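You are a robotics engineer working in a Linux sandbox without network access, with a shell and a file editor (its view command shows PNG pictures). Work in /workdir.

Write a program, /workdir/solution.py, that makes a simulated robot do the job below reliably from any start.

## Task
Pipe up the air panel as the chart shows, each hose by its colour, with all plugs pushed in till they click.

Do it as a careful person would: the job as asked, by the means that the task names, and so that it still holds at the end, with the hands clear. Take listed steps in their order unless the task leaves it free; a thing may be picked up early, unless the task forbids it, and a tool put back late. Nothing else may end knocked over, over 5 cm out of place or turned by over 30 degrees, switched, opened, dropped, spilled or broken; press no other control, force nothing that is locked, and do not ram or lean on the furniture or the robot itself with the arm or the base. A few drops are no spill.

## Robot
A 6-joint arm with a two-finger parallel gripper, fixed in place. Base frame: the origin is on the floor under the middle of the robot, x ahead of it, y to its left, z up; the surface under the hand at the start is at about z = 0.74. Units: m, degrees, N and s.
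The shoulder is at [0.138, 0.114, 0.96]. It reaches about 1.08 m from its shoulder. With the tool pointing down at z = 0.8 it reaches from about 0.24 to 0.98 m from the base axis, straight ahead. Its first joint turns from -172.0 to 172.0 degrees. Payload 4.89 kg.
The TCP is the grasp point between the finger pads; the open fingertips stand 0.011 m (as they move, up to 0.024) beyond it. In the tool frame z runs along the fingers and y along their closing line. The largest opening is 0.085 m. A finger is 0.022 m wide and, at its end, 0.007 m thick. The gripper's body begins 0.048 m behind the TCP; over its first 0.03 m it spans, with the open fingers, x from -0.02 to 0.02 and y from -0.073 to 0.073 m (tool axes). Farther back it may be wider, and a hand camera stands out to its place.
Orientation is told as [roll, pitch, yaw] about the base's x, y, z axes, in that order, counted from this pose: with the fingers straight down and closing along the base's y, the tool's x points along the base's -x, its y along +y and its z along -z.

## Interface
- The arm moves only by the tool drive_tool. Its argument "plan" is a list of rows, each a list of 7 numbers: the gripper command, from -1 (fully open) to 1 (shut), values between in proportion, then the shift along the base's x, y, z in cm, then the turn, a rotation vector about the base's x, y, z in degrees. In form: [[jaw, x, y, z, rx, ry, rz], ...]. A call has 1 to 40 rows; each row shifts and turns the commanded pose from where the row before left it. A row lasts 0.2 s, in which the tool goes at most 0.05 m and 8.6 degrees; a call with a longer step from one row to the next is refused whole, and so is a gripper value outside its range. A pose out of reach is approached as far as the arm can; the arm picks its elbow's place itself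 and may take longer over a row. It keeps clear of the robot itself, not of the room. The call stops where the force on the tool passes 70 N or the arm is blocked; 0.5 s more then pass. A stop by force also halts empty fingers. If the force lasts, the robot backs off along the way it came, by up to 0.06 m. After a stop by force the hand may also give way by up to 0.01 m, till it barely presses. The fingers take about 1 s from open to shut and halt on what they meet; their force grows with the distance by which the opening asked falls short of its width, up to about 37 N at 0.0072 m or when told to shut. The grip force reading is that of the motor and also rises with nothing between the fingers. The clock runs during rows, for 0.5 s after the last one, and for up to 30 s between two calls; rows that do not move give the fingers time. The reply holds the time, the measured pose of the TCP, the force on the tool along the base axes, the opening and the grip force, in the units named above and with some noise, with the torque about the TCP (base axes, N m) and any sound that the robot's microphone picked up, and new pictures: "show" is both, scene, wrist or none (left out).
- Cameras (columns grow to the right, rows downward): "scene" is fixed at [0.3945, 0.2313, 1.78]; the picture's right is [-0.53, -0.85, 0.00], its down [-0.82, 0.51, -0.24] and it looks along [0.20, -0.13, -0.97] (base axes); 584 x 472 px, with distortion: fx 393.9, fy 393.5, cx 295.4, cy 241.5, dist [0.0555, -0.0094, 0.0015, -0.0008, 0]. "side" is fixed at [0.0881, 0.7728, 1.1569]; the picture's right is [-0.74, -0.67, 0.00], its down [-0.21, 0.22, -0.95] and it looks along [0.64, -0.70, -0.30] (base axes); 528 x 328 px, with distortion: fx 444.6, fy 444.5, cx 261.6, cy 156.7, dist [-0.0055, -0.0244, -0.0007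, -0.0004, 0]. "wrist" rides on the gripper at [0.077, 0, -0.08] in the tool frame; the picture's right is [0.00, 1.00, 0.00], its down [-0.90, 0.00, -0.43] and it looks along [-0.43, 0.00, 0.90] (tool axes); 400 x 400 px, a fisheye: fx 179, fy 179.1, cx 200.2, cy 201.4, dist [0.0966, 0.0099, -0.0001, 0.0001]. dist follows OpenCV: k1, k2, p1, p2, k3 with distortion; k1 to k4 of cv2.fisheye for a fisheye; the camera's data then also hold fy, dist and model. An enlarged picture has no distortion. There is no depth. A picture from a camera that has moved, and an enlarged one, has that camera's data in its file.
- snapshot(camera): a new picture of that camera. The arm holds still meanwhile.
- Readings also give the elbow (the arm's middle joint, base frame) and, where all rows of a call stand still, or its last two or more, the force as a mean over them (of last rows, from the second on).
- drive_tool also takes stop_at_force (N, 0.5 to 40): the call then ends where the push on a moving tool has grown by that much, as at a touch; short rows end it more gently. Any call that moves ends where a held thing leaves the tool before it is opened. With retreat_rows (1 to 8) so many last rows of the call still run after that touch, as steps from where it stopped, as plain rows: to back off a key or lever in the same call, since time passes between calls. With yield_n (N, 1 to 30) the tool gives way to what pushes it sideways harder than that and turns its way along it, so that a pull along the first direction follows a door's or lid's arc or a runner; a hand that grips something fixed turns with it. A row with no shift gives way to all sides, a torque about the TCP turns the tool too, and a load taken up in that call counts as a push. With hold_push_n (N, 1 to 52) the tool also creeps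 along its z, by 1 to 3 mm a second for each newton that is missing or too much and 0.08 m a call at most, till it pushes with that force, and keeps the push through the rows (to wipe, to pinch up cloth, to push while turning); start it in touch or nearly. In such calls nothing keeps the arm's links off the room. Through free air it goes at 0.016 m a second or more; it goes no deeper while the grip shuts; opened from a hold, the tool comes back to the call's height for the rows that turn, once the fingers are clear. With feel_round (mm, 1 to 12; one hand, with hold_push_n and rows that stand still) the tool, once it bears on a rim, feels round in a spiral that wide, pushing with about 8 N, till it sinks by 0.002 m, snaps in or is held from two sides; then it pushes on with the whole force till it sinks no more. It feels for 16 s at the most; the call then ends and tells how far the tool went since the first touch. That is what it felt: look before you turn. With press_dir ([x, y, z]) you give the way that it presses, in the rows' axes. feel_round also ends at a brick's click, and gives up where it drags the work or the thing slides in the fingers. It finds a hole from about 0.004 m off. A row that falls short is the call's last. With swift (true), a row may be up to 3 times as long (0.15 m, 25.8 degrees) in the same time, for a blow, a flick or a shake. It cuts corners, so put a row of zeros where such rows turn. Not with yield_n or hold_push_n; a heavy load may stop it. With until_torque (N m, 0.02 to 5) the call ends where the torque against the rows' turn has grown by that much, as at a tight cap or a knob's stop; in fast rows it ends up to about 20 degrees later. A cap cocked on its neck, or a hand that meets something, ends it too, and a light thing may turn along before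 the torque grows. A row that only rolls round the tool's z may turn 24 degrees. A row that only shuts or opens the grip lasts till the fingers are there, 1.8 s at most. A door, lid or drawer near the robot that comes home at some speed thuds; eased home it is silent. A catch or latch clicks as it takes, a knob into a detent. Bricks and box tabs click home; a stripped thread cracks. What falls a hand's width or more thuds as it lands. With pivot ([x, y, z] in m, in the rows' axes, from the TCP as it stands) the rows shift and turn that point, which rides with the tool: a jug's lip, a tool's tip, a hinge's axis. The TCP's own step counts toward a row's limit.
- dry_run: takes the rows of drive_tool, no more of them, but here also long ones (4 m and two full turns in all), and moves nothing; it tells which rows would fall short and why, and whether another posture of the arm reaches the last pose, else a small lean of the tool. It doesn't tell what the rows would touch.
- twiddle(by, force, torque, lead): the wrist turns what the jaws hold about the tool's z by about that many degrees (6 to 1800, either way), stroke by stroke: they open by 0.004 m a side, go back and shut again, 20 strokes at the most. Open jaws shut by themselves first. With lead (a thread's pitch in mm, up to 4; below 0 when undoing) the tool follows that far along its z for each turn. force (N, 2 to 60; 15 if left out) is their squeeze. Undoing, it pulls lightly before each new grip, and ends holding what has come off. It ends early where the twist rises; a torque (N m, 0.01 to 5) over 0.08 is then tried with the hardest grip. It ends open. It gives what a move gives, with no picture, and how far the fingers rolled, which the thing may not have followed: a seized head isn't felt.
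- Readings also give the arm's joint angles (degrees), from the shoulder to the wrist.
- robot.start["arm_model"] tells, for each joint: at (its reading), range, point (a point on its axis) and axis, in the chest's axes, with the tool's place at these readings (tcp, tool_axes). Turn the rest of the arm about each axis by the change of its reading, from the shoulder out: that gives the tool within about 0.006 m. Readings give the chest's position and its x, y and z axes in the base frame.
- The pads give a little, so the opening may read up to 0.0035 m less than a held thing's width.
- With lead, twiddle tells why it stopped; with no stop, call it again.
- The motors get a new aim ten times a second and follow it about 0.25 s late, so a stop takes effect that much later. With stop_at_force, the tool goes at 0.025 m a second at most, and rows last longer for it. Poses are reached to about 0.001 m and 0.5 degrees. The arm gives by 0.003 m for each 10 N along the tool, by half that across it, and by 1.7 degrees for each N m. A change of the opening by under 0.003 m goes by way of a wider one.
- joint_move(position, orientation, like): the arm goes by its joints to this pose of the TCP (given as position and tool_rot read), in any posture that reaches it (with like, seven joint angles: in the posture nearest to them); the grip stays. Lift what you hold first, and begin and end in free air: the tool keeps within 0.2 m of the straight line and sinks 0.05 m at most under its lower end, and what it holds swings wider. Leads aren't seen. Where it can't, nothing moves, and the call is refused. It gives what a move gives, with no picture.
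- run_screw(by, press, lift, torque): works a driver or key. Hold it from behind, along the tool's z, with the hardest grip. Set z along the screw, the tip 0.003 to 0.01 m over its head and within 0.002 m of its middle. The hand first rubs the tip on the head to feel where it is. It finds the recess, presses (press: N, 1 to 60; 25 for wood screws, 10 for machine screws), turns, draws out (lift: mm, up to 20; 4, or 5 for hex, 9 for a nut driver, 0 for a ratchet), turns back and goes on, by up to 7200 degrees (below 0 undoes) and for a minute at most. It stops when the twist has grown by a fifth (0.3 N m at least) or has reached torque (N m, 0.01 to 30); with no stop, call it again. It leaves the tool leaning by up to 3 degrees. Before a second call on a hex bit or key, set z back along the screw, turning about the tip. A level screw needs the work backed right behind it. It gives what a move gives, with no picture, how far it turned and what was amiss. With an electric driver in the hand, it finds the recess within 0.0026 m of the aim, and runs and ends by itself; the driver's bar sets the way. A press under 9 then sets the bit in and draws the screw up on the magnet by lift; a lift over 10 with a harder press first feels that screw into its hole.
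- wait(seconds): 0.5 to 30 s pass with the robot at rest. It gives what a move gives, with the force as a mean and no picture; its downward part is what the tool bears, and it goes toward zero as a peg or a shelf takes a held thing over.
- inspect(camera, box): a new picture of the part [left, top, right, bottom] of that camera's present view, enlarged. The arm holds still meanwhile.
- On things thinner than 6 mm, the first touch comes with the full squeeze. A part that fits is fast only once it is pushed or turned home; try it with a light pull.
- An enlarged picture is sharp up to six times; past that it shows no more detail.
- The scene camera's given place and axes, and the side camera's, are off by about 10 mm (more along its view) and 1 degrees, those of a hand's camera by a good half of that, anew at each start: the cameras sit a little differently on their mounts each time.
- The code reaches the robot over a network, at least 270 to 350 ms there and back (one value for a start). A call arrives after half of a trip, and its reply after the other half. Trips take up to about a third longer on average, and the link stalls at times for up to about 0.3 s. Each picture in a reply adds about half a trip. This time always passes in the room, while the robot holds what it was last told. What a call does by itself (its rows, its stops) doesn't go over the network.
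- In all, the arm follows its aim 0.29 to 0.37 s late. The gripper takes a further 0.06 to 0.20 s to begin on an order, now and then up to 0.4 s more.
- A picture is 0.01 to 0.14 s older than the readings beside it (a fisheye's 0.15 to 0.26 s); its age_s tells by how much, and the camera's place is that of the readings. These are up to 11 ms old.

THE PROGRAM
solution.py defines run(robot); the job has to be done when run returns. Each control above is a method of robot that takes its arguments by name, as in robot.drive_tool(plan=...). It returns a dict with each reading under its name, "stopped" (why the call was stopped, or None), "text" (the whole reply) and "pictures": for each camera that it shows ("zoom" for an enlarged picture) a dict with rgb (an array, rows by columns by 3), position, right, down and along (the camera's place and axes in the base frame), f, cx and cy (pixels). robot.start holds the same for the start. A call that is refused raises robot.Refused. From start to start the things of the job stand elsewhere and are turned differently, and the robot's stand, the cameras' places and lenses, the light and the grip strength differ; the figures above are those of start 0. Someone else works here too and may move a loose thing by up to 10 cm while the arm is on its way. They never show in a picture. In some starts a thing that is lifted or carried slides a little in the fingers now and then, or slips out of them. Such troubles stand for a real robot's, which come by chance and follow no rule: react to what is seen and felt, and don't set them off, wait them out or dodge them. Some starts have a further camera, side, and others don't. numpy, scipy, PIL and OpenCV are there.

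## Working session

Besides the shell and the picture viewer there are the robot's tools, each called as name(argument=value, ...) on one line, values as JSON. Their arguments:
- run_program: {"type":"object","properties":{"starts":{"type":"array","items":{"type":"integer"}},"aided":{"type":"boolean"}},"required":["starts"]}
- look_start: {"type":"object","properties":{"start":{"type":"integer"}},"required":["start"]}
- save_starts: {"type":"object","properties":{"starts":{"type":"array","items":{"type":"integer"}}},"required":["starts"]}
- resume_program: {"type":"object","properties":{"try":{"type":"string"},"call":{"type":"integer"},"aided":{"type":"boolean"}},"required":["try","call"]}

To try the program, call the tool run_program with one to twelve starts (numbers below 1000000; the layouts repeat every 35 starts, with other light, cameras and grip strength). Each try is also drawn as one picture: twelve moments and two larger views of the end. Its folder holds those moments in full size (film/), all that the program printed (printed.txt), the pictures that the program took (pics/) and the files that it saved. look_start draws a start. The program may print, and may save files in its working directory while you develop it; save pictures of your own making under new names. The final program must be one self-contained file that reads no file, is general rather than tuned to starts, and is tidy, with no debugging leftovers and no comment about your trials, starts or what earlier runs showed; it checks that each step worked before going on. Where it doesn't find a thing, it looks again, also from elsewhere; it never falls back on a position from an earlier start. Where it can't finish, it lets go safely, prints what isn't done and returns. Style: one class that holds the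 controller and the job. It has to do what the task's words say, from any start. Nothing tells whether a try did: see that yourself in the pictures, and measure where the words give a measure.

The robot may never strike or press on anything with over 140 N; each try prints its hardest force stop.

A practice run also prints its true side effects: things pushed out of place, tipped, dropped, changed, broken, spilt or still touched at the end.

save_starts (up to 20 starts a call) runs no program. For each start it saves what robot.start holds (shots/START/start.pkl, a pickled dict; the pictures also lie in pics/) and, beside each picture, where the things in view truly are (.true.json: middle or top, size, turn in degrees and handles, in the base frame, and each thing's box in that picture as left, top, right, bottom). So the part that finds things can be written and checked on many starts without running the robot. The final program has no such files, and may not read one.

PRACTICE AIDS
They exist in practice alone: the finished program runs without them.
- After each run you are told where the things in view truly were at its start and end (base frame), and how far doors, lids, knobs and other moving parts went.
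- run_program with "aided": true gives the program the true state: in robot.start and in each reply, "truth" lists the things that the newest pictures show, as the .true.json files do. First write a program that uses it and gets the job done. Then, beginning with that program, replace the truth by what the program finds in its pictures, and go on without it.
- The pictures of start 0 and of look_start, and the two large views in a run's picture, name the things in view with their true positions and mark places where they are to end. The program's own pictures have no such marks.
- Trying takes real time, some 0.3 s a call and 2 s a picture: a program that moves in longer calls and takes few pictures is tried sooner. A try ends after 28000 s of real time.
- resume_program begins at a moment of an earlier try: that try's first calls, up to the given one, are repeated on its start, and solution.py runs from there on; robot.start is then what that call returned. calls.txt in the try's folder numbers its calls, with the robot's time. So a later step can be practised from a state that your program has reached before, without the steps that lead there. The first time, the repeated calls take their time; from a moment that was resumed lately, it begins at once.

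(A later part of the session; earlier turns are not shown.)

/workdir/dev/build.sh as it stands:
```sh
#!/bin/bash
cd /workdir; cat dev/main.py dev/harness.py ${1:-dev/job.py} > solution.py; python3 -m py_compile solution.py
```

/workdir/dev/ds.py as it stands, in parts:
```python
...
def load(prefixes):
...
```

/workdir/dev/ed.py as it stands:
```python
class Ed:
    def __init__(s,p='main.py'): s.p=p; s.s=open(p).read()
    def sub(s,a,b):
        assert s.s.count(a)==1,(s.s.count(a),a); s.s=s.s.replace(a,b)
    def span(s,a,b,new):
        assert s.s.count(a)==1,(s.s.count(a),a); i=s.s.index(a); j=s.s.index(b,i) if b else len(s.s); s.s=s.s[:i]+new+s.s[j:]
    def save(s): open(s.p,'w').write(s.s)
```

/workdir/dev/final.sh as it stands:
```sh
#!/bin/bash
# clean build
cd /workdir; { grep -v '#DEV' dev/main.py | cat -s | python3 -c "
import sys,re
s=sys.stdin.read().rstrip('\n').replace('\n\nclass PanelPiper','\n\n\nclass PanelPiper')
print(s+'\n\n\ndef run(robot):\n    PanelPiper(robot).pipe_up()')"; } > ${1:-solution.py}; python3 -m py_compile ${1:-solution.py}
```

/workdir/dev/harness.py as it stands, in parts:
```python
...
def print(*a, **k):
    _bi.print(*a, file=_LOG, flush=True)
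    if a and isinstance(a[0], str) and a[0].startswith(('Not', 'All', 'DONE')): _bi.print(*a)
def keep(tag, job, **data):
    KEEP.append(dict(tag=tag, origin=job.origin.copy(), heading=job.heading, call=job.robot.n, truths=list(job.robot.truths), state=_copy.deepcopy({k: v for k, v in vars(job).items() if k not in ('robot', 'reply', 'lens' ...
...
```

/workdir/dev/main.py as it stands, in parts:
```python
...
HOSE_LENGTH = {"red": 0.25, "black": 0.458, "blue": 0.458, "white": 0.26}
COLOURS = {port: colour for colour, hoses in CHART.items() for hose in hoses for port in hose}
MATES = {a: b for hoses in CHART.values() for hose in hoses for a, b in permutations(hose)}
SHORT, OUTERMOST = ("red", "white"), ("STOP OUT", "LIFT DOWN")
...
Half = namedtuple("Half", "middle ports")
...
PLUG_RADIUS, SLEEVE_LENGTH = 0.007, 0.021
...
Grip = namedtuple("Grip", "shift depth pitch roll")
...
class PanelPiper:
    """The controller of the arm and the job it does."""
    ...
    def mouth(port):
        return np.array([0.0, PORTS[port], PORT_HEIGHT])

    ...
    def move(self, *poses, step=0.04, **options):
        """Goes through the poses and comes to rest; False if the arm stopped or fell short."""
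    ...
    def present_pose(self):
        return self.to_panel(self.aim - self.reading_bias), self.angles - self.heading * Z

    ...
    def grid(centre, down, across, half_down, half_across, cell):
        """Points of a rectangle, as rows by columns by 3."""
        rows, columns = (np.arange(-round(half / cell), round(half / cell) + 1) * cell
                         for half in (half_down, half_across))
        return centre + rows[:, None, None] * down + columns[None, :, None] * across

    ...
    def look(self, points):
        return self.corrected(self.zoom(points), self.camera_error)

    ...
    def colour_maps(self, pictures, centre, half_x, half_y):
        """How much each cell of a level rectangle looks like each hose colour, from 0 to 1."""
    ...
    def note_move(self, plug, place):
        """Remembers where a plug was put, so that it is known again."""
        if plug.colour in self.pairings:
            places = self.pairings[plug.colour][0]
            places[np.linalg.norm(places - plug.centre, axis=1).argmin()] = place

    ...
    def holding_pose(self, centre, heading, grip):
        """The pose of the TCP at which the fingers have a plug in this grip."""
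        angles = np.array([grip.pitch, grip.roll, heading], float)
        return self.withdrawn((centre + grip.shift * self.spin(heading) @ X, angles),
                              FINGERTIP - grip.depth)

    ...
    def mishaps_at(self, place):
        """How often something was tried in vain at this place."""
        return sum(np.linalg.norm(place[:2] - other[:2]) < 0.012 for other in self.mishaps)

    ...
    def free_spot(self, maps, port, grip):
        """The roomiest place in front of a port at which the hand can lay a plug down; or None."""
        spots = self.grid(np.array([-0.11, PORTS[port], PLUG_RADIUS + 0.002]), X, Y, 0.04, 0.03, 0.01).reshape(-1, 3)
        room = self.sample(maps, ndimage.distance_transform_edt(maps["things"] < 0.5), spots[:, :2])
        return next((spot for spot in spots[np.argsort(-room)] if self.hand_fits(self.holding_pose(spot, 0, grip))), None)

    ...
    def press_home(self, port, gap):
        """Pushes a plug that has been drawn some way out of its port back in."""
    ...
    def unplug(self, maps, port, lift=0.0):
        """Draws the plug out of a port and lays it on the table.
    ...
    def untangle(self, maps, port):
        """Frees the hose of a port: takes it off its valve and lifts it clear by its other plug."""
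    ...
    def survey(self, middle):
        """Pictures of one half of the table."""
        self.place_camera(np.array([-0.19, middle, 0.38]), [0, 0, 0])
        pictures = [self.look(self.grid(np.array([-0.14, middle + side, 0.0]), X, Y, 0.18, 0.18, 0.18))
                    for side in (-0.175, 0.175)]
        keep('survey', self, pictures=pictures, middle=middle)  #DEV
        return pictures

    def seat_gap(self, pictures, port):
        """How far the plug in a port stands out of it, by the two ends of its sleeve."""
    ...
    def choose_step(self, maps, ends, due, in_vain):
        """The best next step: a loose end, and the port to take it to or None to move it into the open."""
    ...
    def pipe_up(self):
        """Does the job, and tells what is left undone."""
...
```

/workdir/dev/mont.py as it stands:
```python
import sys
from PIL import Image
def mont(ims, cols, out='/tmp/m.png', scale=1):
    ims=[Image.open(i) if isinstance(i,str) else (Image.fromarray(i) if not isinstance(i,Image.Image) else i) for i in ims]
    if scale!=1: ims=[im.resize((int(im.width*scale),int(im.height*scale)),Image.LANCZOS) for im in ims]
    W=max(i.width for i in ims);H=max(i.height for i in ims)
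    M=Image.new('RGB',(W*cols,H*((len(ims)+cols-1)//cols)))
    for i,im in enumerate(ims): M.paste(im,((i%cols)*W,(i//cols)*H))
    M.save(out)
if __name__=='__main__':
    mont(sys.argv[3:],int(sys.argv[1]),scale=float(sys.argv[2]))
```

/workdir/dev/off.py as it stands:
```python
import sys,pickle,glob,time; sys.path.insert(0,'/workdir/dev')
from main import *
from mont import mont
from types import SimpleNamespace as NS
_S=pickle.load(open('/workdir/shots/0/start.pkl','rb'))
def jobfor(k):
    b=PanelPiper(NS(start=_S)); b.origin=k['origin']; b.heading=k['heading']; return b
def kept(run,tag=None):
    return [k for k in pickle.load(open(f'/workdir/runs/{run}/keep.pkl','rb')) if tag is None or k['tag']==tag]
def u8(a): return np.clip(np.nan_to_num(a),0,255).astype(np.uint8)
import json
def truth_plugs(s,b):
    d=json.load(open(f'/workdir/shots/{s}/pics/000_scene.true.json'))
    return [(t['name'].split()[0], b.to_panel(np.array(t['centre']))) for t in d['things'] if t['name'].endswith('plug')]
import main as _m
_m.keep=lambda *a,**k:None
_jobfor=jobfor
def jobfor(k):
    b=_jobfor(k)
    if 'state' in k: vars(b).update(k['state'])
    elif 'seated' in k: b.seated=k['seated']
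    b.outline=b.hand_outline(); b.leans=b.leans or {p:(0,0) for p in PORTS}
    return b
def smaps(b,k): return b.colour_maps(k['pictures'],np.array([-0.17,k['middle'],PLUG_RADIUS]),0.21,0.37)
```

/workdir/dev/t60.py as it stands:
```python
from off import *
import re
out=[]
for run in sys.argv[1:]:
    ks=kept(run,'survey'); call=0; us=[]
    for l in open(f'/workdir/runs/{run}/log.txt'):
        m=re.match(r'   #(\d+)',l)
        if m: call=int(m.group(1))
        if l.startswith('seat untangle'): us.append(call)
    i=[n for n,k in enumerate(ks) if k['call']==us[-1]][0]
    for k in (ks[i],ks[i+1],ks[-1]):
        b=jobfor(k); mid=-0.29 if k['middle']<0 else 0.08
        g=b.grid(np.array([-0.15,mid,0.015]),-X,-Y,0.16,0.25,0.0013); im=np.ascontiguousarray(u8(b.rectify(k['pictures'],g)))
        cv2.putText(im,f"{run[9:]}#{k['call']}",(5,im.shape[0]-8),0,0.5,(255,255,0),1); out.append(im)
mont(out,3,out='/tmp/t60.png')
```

View /tmp/survey.png

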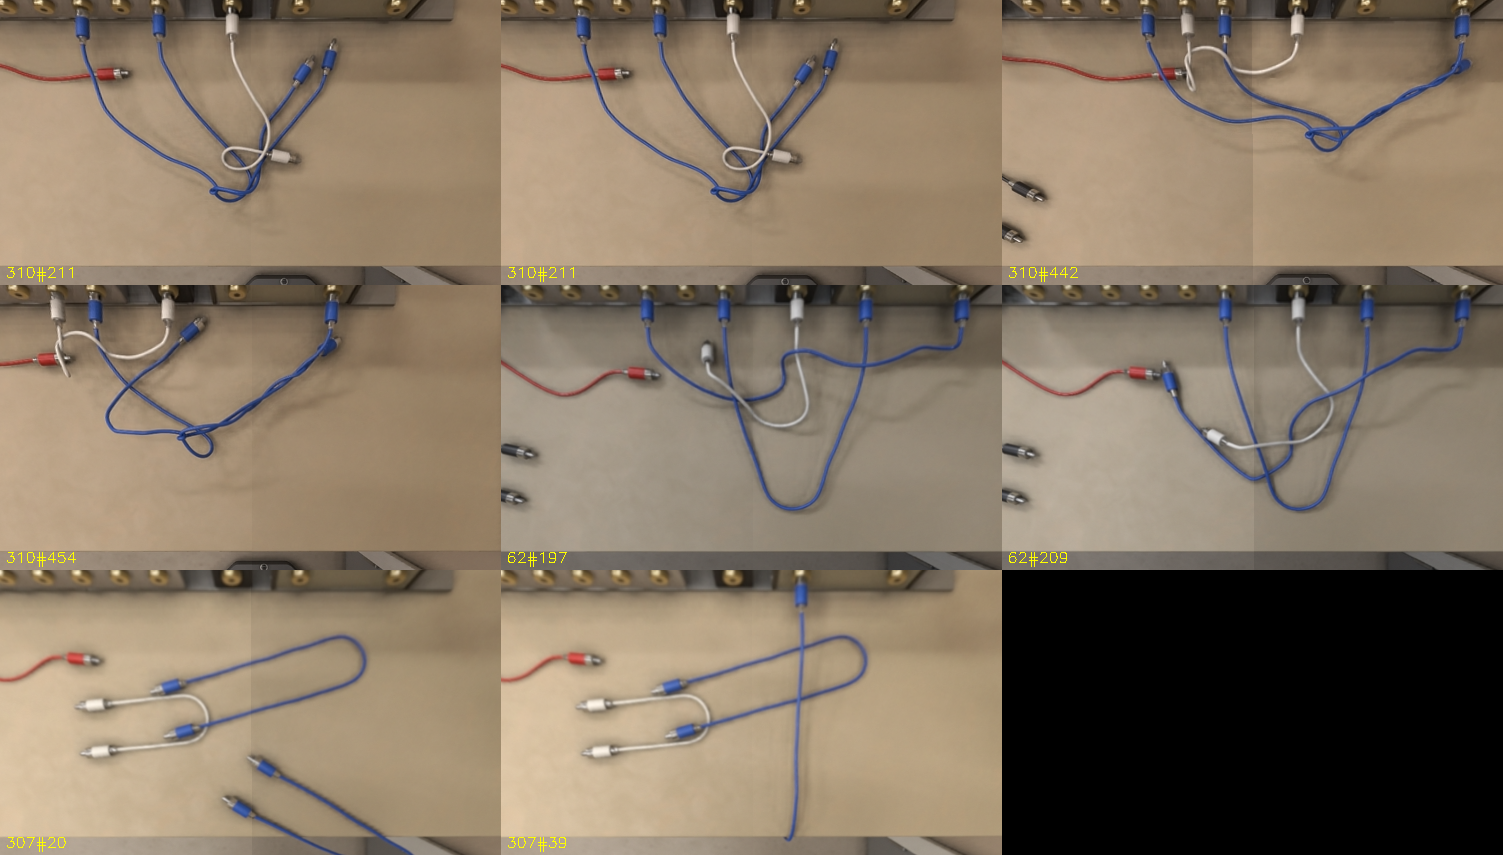

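```bash
cd /workdir/dev; python3 - <<'E'
from ed import Ed
e=Ed()
e.span('''    def untangle(self, maps, port):
''','''    # --------------------------------------------------------------- the job''','''    def untangle(self, maps, outer):
        """Frees a long hose from the others: takes it off its valve and lifts it clear by its outer plug."""
        if self.seated.issuperset((outer, MATES[outer])):
            self.unplug(maps, MATES[outer])
            if MATES[outer] not in self.seated:
                self.unplug(maps, outer, lift=HOSE_LENGTH[COLOURS[outer]])

    def mend(self, maps, half, ports):
        """Presses these plugs home again; where one keeps creeping out, the long hose is caught and taut."""
        if any(self.mishaps_at(self.mouth(port)) == 2 for port in ports):
            self.untangle(maps, half.outermost)
        for port in ports:
            if port in self.gaps:
                self.press_home(port, self.gaps.pop(port))

''')
e.sub("self.mend(maps, proud)","self.mend(maps, half, proud)")
e.sub('''SHORT, OUTERMOST = ("red", "white"), ("STOP OUT", "LIFT DOWN")
''','''SHORT = ("red", "white")
''')
e.sub('''Half = namedtuple("Half", "middle ports")
LEFT = Half(0.12, ["STOP IN", "STOP OUT", "P", "1", "2"])
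RIGHT = Half(-0.31, ["LIFT UP", "LIFT DOWN", "VAC", "4", "5", "3"])
''','''Half = namedtuple("Half", "middle outermost ports")
LEFT = Half(0.12, "STOP OUT", ["STOP IN", "STOP OUT", "P", "1", "2"])
RIGHT = Half(-0.31, "LIFT DOWN", ["LIFT UP", "LIFT DOWN", "VAC", "4", "5", "3"])
''')
e.sub("nearness if port in OUTERMOST else","nearness if port == half.outermost else")
e.sub("if COLOURS[port] in SHORT and not self.seated.intersection(OUTERMOST, due):","if COLOURS[port] in SHORT and half.outermost not in self.seated:")
e.sub("def choose_step(self, maps, ends, due, in_vain):","def choose_step(self, maps, ends, half, due, in_vain):")
e.sub("self.choose_step(maps, ends, due, in_vain)","self.choose_step(maps, ends, half, due, in_vain)")
e.sub('''                self.note_move(end.plug, end.plug.centre + goal - spot)
''','''                self.note_move(end.plug, end.plug.centre + goal - spot)
            else:
                self.slacken(self.holding_pose(route[0], heading, grip)[0])
''')
e.sub('''    def clear_plug(self, maps, end, distance):
''','''    def slacken(self, start):
        """Goes some way back to where a pull began, or what it drew taut would ride up with the fingers."""
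        here, angles = self.present_pose()
        share = 0.035 / max(np.linalg.norm(start - here), 0.035)
        self.move((here + share * (start - here), angles), step=0.01, stop_at_force=5)

    def clear_plug(self, maps, end, distance):
''')
e.sub('''        pictures = [self.look(self.grid(np.array([-0.14, middle + side, 0.0]), X, Y, 0.18, 0.18, 0.18))
                    for side in (-0.175, 0.175)]
        keep('survey', self, pictures=pictures, middle=middle)  #DEV
        return pictures
''','''        return [self.look(self.grid(np.array([-0.14, middle + side, 0.0]), X, Y, 0.18, 0.18, 0.18))
                for side in (-0.175, 0.175)]
''')
e.sub('''            pictures = self.survey(middle)
''','''            pictures = self.survey(middle)
            keep('survey', self, pictures=pictures, middle=middle)  #DEV
''')
e.save()
E
cat > job_tangle2.py <<'E'
# whole job, with a forced untangle of each long hose once its half is finished
_work = PanelPiper.work_on
def _forced(self, half, due):
    result = _work(self, half, due)
    done = vars(self).setdefault('forced', set())
    if self.seated.issuperset(half.ports) and half.outermost not in done:
        done.add(half.outermost)
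        pictures = self.survey(half.middle); keep('survey', self, pictures=pictures, middle=half.middle)
        print("seat untangle", half.outermost)
        self.untangle(self.colour_maps(pictures, np.array([-0.17, half.middle, PLUG_RADIUS]), 0.21, 0.37), half.outermost)
        _work(self, half, due)
        return False
    return result
PanelPiper.work_on = _forced
def develop(job):
    job.pipe_up()
E
./build.sh dev/job_tangle2.py; cp main.py main_v11.py
cd ..; python3 - <<'E'
import json,glob
r=[]
for s in range(35):
    d=json.load(open(f'shots/{s}/pics/000_scene.true.json'))
    t=[t for t in d['things'] if t['name'].startswith('red')]
    if t: r.append((s,t[0]['centre'][:2]))
print(sorted(r,key=lambda x:-(x[1][0]**2+(x[1][1]+.2)**2))[:5]); print(sorted(r,key=lambda x:x[1][1])[:4])
E
```

```text
[(20, [0.822, 0.335]), (31, [0.839, 0.307]), (8, [0.807, 0.335]), (14, [0.754, 0.395]), (18, [0.716, 0.438])]
[(22, [0.671, 0.218]), (0, [0.704, 0.239]), (11, [0.726, 0.239]), (3, [0.751, 0.249])]
```

run_program(starts=[55,66,57,53])

```text
start 55: the program ran to its end; ended at 1027 s after 345 calls; force stops 0; side effects: none; picture: runs/035_start55/film.png
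truly, at the start (base frame, m): black air hose middle [0.697, 0.546, 0.742]; black hose plug middle [0.654, 0.414, 0.747], turned 2.0 degrees; black hose plug middle [0.71, 0.408, 0.747], turned 4.0 degrees; black air hose middle [0.777, 0.537, 0.742]; black hose plug middle [0.756, 0.4, 0.747], turned 10.0 degrees; black hose plug middle [0.812, 0.403, 0.747], turned 13.0 degrees; blue air hose middle [0.721, -0.066, 0.742]; blue hose plug middle [0.655, 0.054, 0.747], turned 12.0 degrees; blue hose plug middle [0.708, 0.073, 0.747], turned -13.0 degrees; white air hose middle [0.716, 0.234, 0.743]; white hose plug middle [0.695, 0.319, 0.747], turned -57.0 degrees; white hose plug middle [0.75, 0.314, 0.747], turned -123.0 degrees; blue air hose middle [0.812, -0.1, 0.742]; blue hose plug middle [0.781, 0.036, 0.747], turned -173.0 degrees; blue hose plug middle [0.837, 0.035, 0.747], turned -173.0 degrees; red air hose middle [0.822, 0.335, 0.746]
truly, at the end (base frame, m): black air hose middle [0.771, 0.41, 0.759]; black hose plug middle [0.874, 0.241, 0.78], turned -91.0 degrees; black hose plug middle [0.874, 0.57, 0.78], turned -91.0 degrees; black air hose middle [0.75, 0.389, 0.755]; black hose plug middle [0.874, 0.283, 0.78], turned -102.0 degrees; black hose plug middle [0.874, 0.495, 0.78], turned -91.0 degrees; blue air hose middle [0.774, 0.026, 0.76]; blue hose plug middle [0.874, 0.199, 0.78], turned 95.0 degrees; blue hose plug middle [0.874, -0.145, 0.78], turned -100.0 degrees; white air hose middle [0.796, 0.095, 0.766]; white hose plug middle [0.874, 0.157, 0.78], turned 97.0 degrees; white hose plug middle [0.874, 0.035, 0.78], turned -117.0 degrees; blue air hose middle [0.745, 0.037, 0.754]; blue hose plug middle [0.874, 0.115, 0.78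], turned -106.0 degrees; blue hose plug middle [0.874, -0.04, 0.78], turned 150.0 degrees; red air hose middle [0.819, 0.364, 0.756]
All hoses are plugged in.

start 66: the program ran to its end; ended at 1074 s after 362 calls; force stops 0; side effects: none; picture: runs/035_start66/film.png
truly, at the start (base frame, m): black air hose middle [0.683, 0.551, 0.742]; black hose plug middle [0.635, 0.421, 0.747], turned -1.0 degrees; black hose plug middle [0.69, 0.412, 0.747], turned 1.0 degrees; black air hose middle [0.811, 0.585, 0.742]; black hose plug middle [0.805, 0.446, 0.747], turned 17.0 degrees; black hose plug middle [0.86, 0.455, 0.747], turned 19.0 degrees; blue air hose middle [0.628, -0.154, 0.742]; blue hose plug middle [0.639, -0.016, 0.747], turned 166.0 degrees; blue hose plug middle [0.693, -0.032, 0.747], turned 169.0 degrees; white air hose middle [0.724, 0.246, 0.743]; white hose plug middle [0.725, 0.333, 0.747], turned -72.0 degrees; white hose plug middle [0.778, 0.315, 0.747], turned -137.0 degrees; blue air hose middle [0.765, -0.151, 0.742]; blue hose plug middle [0.802, -0.017, 0.747], turned 163.0 degrees; blue hose plug middle [0.852, -0.043, 0.747], turned 162.0 degrees; red air hose middle [0.839, 0.307, 0.749]
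truly, at the end (base frame, m): black air hose middle [0.771, 0.408, 0.758]; black hose plug middle [0.874, 0.241, 0.78], turned -98.0 degrees; black hose plug middle [0.874, 0.57, 0.78], turned -92.0 degrees; black air hose middle [0.75, 0.389, 0.755]; black hose plug middle [0.874, 0.283, 0.78], turned -92.0 degrees; black hose plug middle [0.874, 0.495, 0.78], turned -88.0 degrees; blue air hose middle [0.775, 0.024, 0.761]; blue hose plug middle [0.874, 0.199, 0.78], turned 88.0 degrees; blue hose plug middle [0.874, -0.145, 0.78], turned 89.0 degrees; white air hose middle [0.797, 0.095, 0.764]; white hose plug middle [0.874, 0.157, 0.78], turned 91.0 degrees; white hose plug middle [0.874, 0.035, 0.78], turned 90.0 degrees; blue air hose middle [0.747, 0.04, 0.759]; blue hose plug middle [0.874, 0.115, 0.78], turned -107.0 degrees; blue hose plug middle [0.874, -0.04, 0.78], turned -92.0 degrees; red air hose middle [0.818, 0.356, 0.76]
All hoses are plugged in.

start 57: the program ran to its end; ended at 784 s after 272 calls; force stops 0; side effects: none; picture: runs/035_start57/film.png
truly, at the start (base frame, m): black air hose middle [0.607, 0.515, 0.743]; black hose plug middle [0.579, 0.378, 0.747], turned 14.0 degrees; black hose plug middle [0.639, 0.38, 0.748], turned -102.0 degrees; black air hose middle [0.657, 0.414, 0.742]; black hose plug middle [0.577, 0.3, 0.747], turned -7.0 degrees; black hose plug middle [0.63, 0.28, 0.747], turned 18.0 degrees; blue air hose middle [0.546, -0.156, 0.742]; blue hose plug middle [0.508, -0.023, 0.747], turned -165.0 degrees; blue hose plug middle [0.564, -0.019, 0.747], turned -166.0 degrees; white air hose middle [0.59, 0.126, 0.743]; white hose plug middle [0.564, 0.209, 0.747], turned -50.0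 degrees; white hose plug middle [0.62, 0.208, 0.747], turned -91.0 degrees; blue air hose middle [0.665, -0.212, 0.742]; blue hose plug middle [0.589, -0.097, 0.747], turned -148.0 degrees; blue hose plug middle [0.641, -0.076, 0.747], turned -149.0 degrees; red air hose middle [0.671, 0.218, 0.747]
truly, at the end (base frame, m): black air hose middle [0.602, 0.299, 0.757]; black hose plug middle [0.724, 0.183, 0.78], turned 93.0 degrees; black hose plug middle [0.724, 0.395, 0.78], turned -84.0 degrees; black air hose middle [0.625, 0.309, 0.762]; black hose plug middle [0.724, 0.141, 0.78], turned -88.0 degrees; black hose plug middle [0.724, 0.47, 0.78], turned -149.0 degrees; blue air hose middle [0.623, -0.073, 0.762]; blue hose plug middle [0.723, 0.099, 0.779], turned -108.0 degrees; blue hose plug middle [0.724, -0.245, 0.78], turned 94.0 degrees; white air hose middle [0.647, -0.005, 0.765]; white hose plug middle [0.724, 0.057, 0.78], turned 94.0 degrees; white hose plug middle [0.724, -0.065, 0.78], turned -91.0 degrees; blue air hose middle [0.594, -0.066, 0.756]; blue hose plug middle [0.724, 0.015, 0.78], turned 89.0 degrees; blue hose plug middle [0.724, -0.14, 0.78], turned 31.0 degrees; red air hose middle [0.673, 0.253, 0.762]
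All hoses are plugged in.

start 53: the program ran to its end; ended at 991 s after 339 calls; force stops 0; side effects: none; picture: runs/035_start53/film.png
truly, at the start (base frame, m): black air hose middle [0.67, 0.728, 0.743]; black hose plug middle [0.68, 0.59, 0.747], turned 28.0 degrees; black hose plug middle [0.733, 0.606, 0.747], turned -120.0 degrees; black air hose middle [0.728, 0.582, 0.742]; black hose plug middle [0.642, 0.473, 0.747], turned -14.0 degrees; black hose plug middle [0.692, 0.448, 0.747], turned -7.0 degrees; blue air hose middle [0.526, 0.071, 0.742]; blue hose plug middle [0.548, 0.208, 0.747], turned 162.0 degrees; blue hose plug middle [0.6, 0.188, 0.747], turned 171.0 degrees; white air hose middle [0.589, 0.231, 0.743]; white hose plug middle [0.554, 0.297, 0.747], turned -26.0 degrees; white hose plug middle [0.61, 0.295, 0.747], turned -162.0 degrees; blue air hose middle [0.755, -0.055, 0.742]; blue hose plug middle [0.695, 0.058, 0.747], turned -138.0 degrees; blue hose plug middle [0.743, 0.087, 0.747], turned -141.0 degrees; red air hose middle [0.716, 0.438, 0.746]
truly, at the end (base frame, m): black air hose middle [0.671, 0.509, 0.758]; black hose plug middle [0.774, 0.341, 0.78], turned -100.0 degrees; black hose plug middle [0.774, 0.67, 0.78], turned -91.0 degrees; black air hose middle [0.65, 0.488, 0.755]; black hose plug middle [0.774, 0.383, 0.78], turned 91.0 degrees; black hose plug middle [0.774, 0.595, 0.78], turned -91.0 degrees; blue air hose middle [0.701, 0.13, 0.77]; blue hose plug middle [0.774, 0.299, 0.78], turned 90.0 degrees; blue hose plug middle [0.774, -0.045, 0.78], turned -113.0 degrees; white air hose middle [0.709, 0.2, 0.769]; white hose plug middle [0.774, 0.257, 0.78], turned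 96.0 degrees; white hose plug middle [0.774, 0.135, 0.78], turned -145.0 degrees; blue air hose middle [0.662, 0.178, 0.761]; blue hose plug middle [0.774, 0.215, 0.78], turned -82.0 degrees; blue hose plug middle [0.774, 0.06, 0.78], turned -91.0 degrees; red air hose middle [0.719, 0.463, 0.757]
All hoses are plugged in.
```

```bash
cd /workdir/dev
python3 an.py 035 | sed -E 's/ ?(clutter_[0-9.]+|unseen)@[0-9]+//g; s/tug[0-9]+@/t/g; s/seat_gap_/gap/g; s/_[01]\.[0-9]+_0\.00/:/g' | cut -c1-900; python3 t60.py 035_start55 035_start66 035_start57 035_start53
```

```text
035_start53 |OUT|(black) t36|IN|(black) t64|P|DOWN|VAC|4|(blue) t143|UP|5|3 seat_untangle_LIFT_DOWN@206 !pop@211 put_back@211 !pop@219|3|1|2 t266|2 seat_untangle_STOP_OUT@297 !pop@302 put_back@302 !pop@310|2
035_start55 |IN|OUT t38|OUT|P|UP|DOWN|5|VAC|4|3 t167|3 seat_untangle_LIFT_DOWN@198 !pop@203 put_back@203 !pop@211|3 t223|3|1|2 t272|2 seat_untangle_STOP_OUT@303 !pop@308 put_back@308 !pop@316|2
035_start57 |IN|OUT|P t54 stop@59|P|UP|DOWN|VAC|4|5|3 stop@170 seat_untangle_LIFT_DOWN@184|1|2 seat_untangle_STOP_OUT@230 !pop@235 put_back@235 !pop@243|2
035_start66 |IN t22|IN|OUT|(black) t66|P|DOWN|VAC|4|(blue) t145|UP|5|3 stop@197 put_back@197 gapLIFT_UP:18@204 stop@209|3 seat_untangle_LIFT_DOWN@233 !pop@238 put_back@238 !pop@246|3|1|2 seat_untangle_STOP_OUT@310 !pop@315 put_back@315 !pop@323 gapSTOP_IN:03@333 stop@338|2
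```

View /tmp/t60.png

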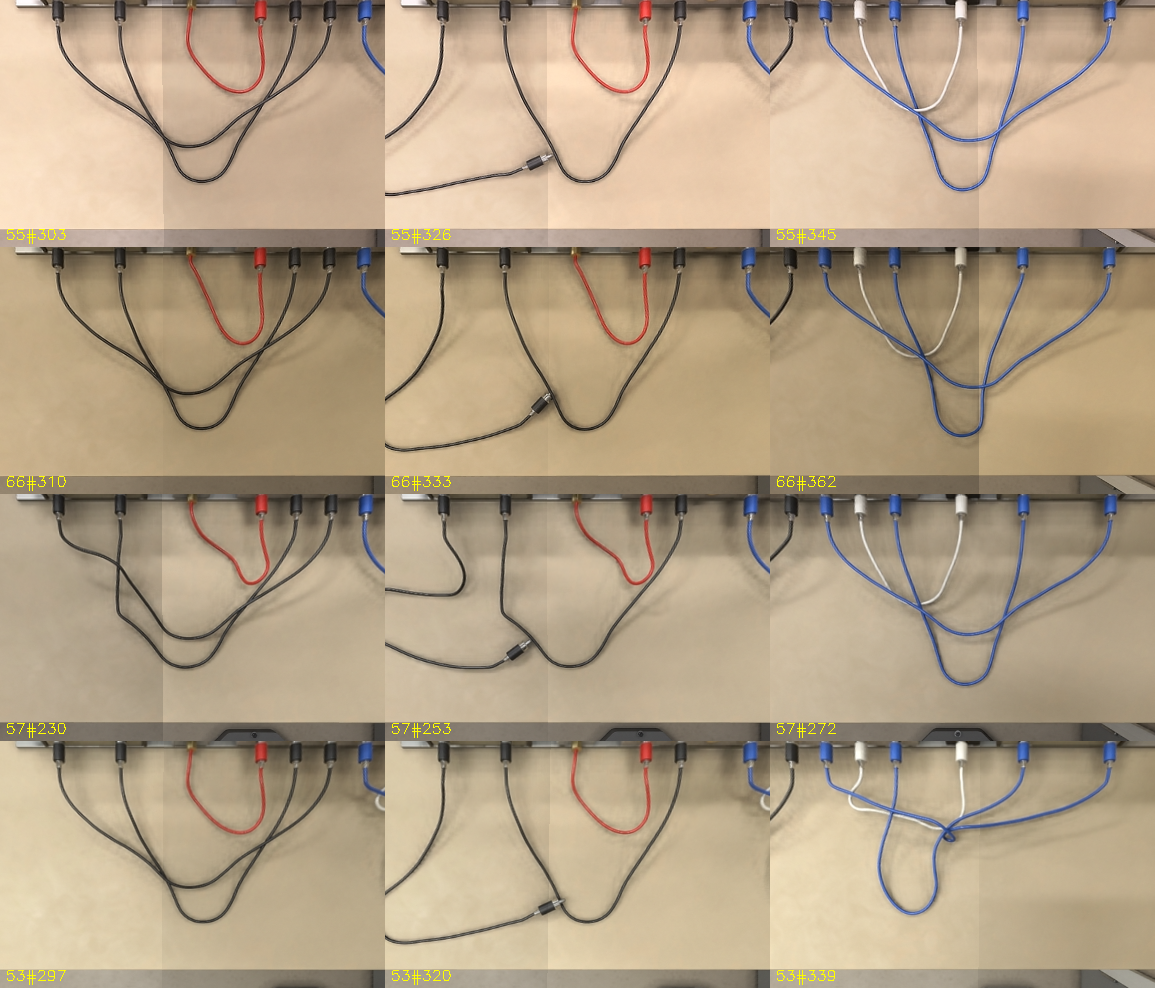

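```bash
cd /workdir/runs; grep -E -A0 "^   #(16[6-9]|17[0-9]|18[0-9]|19[0-3]) |^seat" 035_start57/log.txt | cut -c1-200; cd ../dev; python3 - <<'E'
from off import *
ks=kept('035_start57','survey')
for k in ks:
    if 175<k['call']<200 or k is ks[-1]:
        b=jobfor(k)
        if k['middle']<0:
            print(k['call'],{p:round(1000*float(b.seat_gap(k['pictures'],p)),2) for p in RIGHT.ports}, b.free_spot(smaps(b,k),'3',Grip(-0.002,0.006,0,0)))
E
```

```text
   #166 t452.0 n12 p[0.5178, 0.0541, 0.8995] r[0.1, 0.0, 78.1] F[-0.6, 0.5, -0.9] o0.0203 e123.7 
--
   #167 inspect 
--
   #168 t454.0 n1 p[0.5178, 0.0541, 0.8995] r[0.1, 0.0, 78.1] F[0.5, 0.4, 0.4] o0.0203 e123.6 
   #169 t456.1 n6 p[0.505, -0.0271, 0.8323] r[0.1, 0.0, 78.0] F[0.5, -0.3, 1.1] o0.0203 e130.2 
--
   #170 t460.2 n16 p[0.5051, -0.0261, 0.7669] r[0.0, 0.0, 78.1] F[0.0, 0.6, 2.4] o0.0203 e132.7 ["stopped in row 16: the force on the tool changed by as much as was asked; the commanded pose now lies 
   #171 t461.7 n1 p[0.505, -0.0261, 0.7666] r[0.1, 0.0, 78.0] F[0.3, -0.1, -0.5] o0.0136 e132.7 
   #172 inspect 
   #173 t475.5 n19 p[0.6816, 0.0968, 0.8074] r[0.1, 0.0, 0.0] F[0.9, -0.5, 0.4] o0.0136 e100.7 
--
   #174 t477.7 n6 p[0.6948, 0.0977, 0.8006] r[0.1, 0.0, 0.0] F[-0.5, -0.1, -0.1] o0.0136 e98.4 
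--
   #175 inspect 
   #176 t482.3 n19 p[0.7149, 0.0993, 0.7973] r[-0.1, 0.3, -0.1] F[-5.0, -2.0, 2.2] o0.0136 e94.3 ['heard: snap', "stopped in row 16: the force on the tool changed by as much as was asked; the commande
   #177 t484.2 n1 p[0.7148, 0.0992, 0.7972] r[-0.1, 0.2, 0.0] F[0.4, -0.8, 0.0] o0.0206 e94.4 
   #178 t485.9 n4 p[0.7158, 0.0996, 0.8686] r[-0.1, 0.2, 0.0] F[-1.0, -0.9, 0.5] o0.0206 e91.4 
--
   #179 t488.8 n9 p[0.6199, -0.0855, 1.0377] r[0.0, 0.0, 0.0] F[-1.0, -0.5, 0.9] o0.0206 e95.1 
--
   #180 inspect 
   #181 inspect 
--
   #182 t495.3 n3 p[0.6218, -0.0858, 1.0379] r[0.0, 0.0, 0.0] F[-0.3, -0.2, -0.4] o0.0206 e94.8 
--
   #183 inspect 
   #184 inspect 
seat untangle LIFT DOWN
   #185 t498.1 n1 p[0.6218, -0.0859, 1.0379] r[0.0, 0.0, 0.0] F[-0.2, 0.3, -0.3] o0.0206 e94.8 
   #186 t501.0 n10 p[0.7167, 0.1009, 0.8656] r[0.0, 0.0, 0.0] F[0.8, 0.3, 0.7] o0.0206 e91.6 
--
   #187 t505.2 n16 p[0.7179, 0.0958, 0.8005] r[0.0, 0.0, 0.0] F[0.4, 0.2, 0.2] o0.0206 e94.1 
--
   #188 t506.4 n1 p[0.7179, 0.0957, 0.8005] r[0.0, 0.0, 0.0] F[-0.1, -0.4, 0.5] o0.0206 e94.1 
   #189 t508.2 n4 p[0.7151, 0.0953, 0.8683] r[0.0, 0.0, 0.0] F[-0.1, 1.3, 0.4] o0.0206 e91.9 
--
   #190 t511.0 n9 p[0.6266, -0.0841, 1.0393] r[0.0, 0.0, 0.0] F[0.1, 0.0, 0.0] o0.0206 e93.9 
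--
   #191 inspect 
   #192 inspect 
--
   #193 t519.7 n13 p[0.6225, 0.3459, 1.0387] r[0.0, 0.0, 0.0] F[-0.3, -0.6, 0.3] o0.0206 e78.4 
--
seat untangle STOP OUT
181 {'LIFT UP': 0.0, 'LIFT DOWN': 0.25, 'VAC': 0.75, '4': 0.75, '5': 0.25, '3': 1.25} [-0.15  -0.096  0.009]
184 {'LIFT UP': 0.0, 'LIFT DOWN': 0.25, 'VAC': 0.25, '4': 0.75, '5': 0.25, '3': 1.25} [-0.15  -0.096  0.009]
192 {'LIFT UP': -0.25, 'LIFT DOWN': -0.25, 'VAC': 0.0, '4': 0.25, '5': 0.0, '3': 1.0} [-0.15  -0.096  0.009]
272 {'LIFT UP': 0.0, 'LIFT DOWN': 0.0, 'VAC': 0.5, '4': 0.75, '5': 0.5, '3': 1.5} [-0.15  -0.096  0.009]
```

```bash
cd /workdir/dev; python3 - <<'E'
from ed import Ed
e=Ed()
e.sub("if any(self.mishaps_at(self.mouth(port)) == 2 for port in ports):","if any(self.mishaps_at(self.mouth(port)) in (2, 4) for port in ports):")
e.save()
E
cp main.py main_v11.py; ./final.sh; cp ../solution.py solution_final_v11.py; diff solution_final_v10.py ../solution.py
```

```text
30a31
> SHORT = ("red", "white")
32,34c33,35
< Half = namedtuple("Half", "middle ports")
< LEFT = Half(0.12, ["STOP IN", "STOP OUT", "P", "1", "2"])
< RIGHT = Half(-0.31, ["LIFT UP", "LIFT DOWN", "VAC", "4", "5", "3"])
---
> Half = namedtuple("Half", "middle outermost ports")
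> LEFT = Half(0.12, "STOP OUT", ["STOP IN", "STOP OUT", "P", "1", "2"])
> RIGHT = Half(-0.31, "LIFT DOWN", ["LIFT UP", "LIFT DOWN", "VAC", "4", "5", "3"])
157a159,166
>     def within_reach(self, place, angles):
>         """The nearest pose at the same height that the arm reaches with ease."""
>         place = np.maximum(place, [-np.inf, RIGHT_LIMIT, 0])
>         inward = (self.to_panel(SHOULDER) - place) * [1, 1, 0]
>         while not self.reaches((place, angles), 0.02):
>             place = place + 0.01 * inward
>         return place, angles
> 
254,259c263,264
<         """Brings the hand camera to a place, or as near to it as the arm reaches with ease."""
<         place = np.maximum(place - self.rotation(angles) @ CAMERA_IN_TOOL, [-np.inf, RIGHT_LIMIT, 0])
<         inward = (self.to_panel(SHOULDER) - place) * [1, 1, 0]
<         while not self.reaches((place, angles), 0.02):
<             place = place + 0.01 * inward
<         return self.move((place, angles))
---
>         """Brings the hand camera to a place, or as near to it as the arm reaches."""
>         return self.move(self.within_reach(place - self.rotation(angles) @ CAMERA_IN_TOOL, angles))
753a759,764
>     def slacken(self, start):
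>         """Goes some way back to where a pull began, or what it drew taut would ride up with the fingers."""
>         here, angles = self.present_pose()
>         share = 0.035 / max(np.linalg.norm(start - here), 0.035)
>         self.move((here + share * (start - here), angles), step=0.01, stop_at_force=5)
> 
778a790,791
>             else:
>                 self.slacken(self.holding_pose(route[0], heading, grip)[0])
791a805,809
>     def approach(self, port, grip):
>         """The poses by which a carried plug comes down in front of a port."""
>         return [self.holding_pose(self.mouth(port) - back * X + up * Z, 0, grip)
>                 for back, up in ((0.08, CARRY_HEIGHT - PORT_HEIGHT), (0.055, 0.008))]
> 
849,851c867
<         route += [self.holding_pose(self.mouth(port) - back * X + up * Z, 0, leaning)
<                   for back, up in ((0.08, CARRY_HEIGHT - PORT_HEIGHT), (0.055, 0.008))]
<         if not self.move(*route, step=0.02, stop_at_force=6):
---
>         if not self.move(*route, *self.approach(port, leaning), step=0.02, stop_at_force=6):
877a894,895
>     # --------------------------------------------------------------- mending
> 
894,896c912,917
<     def unplug(self, maps, port):
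<         """Draws the plug out of a port and lays it on the table."""
<         grip = self.take_from_port(port, 0)
---
>     def unplug(self, maps, port, lift=0.0):
>         """Draws the plug out of a port and lays it on the table.
> 
>         With a lift it raises the hose by that much instead, and plugs it in again.
>         """
>         grip = self.take_from_port(port, self.gaps.pop(port, 0))
899,902c920
<         if spot is not None and self.holds_plug() and self.move(out, step=0.003, stop_at_force=20):
<             self.seated.remove(port)
<             self.set_down(spot, 0, grip._replace(roll=0))
<         else:
---
>         if spot is None or not self.holds_plug() or not self.move(out, step=0.003, stop_at_force=20):
903a922,944
>             return
>         self.seated.remove(port)
>         if lift:
>             self.move(self.within_reach(out[0] - 0.04 * X + lift * Z, out[1]), step=0.02, stop_at_force=6)
>             if self.move(*self.approach(port, grip), step=0.02, stop_at_force=6) and self.plug_in(port, grip):
>                 self.let_go()
>                 return
>         self.set_down(spot, 0, grip._replace(roll=0))
> 
>     def untangle(self, maps, outer):
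>         """Frees a long hose from the others: takes it off its valve and lifts it clear by its outer plug."""
>         if self.seated.issuperset((outer, MATES[outer])):
>             self.unplug(maps, MATES[outer])
>             if MATES[outer] not in self.seated:
>                 self.unplug(maps, outer, lift=HOSE_LENGTH[COLOURS[outer]])
> 
>     def mend(self, maps, half, ports):
>         """Presses these plugs home again; where one keeps creeping out, the long hose is caught and taut."""
>         if any(self.mishaps_at(self.mouth(port)) in (2, 4) for port in ports):
>             self.untangle(maps, half.outermost)
>         for port in ports:
>             if port in self.gaps:
>                 self.press_home(port, self.gaps.pop(port))
983c1024
<         closes_bow = COLOURS[port] in ("red", "white") and self.seated.intersection(hose)
---
>         closes_bow = COLOURS[port] in SHORT and self.seated.intersection(hose)
987c1028
<     def choose_step(self, maps, ends, due, in_vain):
---
>     def choose_step(self, maps, ends, half, due, in_vain):
1002c1043,1046
<                     nearness if port in ("STOP OUT", "LIFT DOWN") else 1 - nearness)
---
>                     nearness if port == half.outermost else 1 - nearness)
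>                 # A long hose that is carried out over a short one would wind round it.
>                 if COLOURS[port] in SHORT and half.outermost not in self.seated:
>                     rank += 2
1018c1062,1063
<             mendable = [port for port in half.ports if self.mishaps_at(self.mouth(port)) < 4]
---
>             maps = self.colour_maps(pictures, np.array([-0.17, middle, PLUG_RADIUS]), 0.21, 0.37)
>             mendable = [port for port in half.ports if self.mishaps_at(self.mouth(port)) < 5]
1020,1021c1065
<                 for port in proud:
<                     self.press_home(port, self.gaps.pop(port))
---
>                 self.mend(maps, half, proud)
1023d1066
<             maps = self.colour_maps(pictures, np.array([-0.17, middle, PLUG_RADIUS]), 0.21, 0.37)
1032c1075
<             end, port = self.choose_step(maps, ends, due, in_vain)
---
>             end, port = self.choose_step(maps, ends, half, due, in_vain)
```

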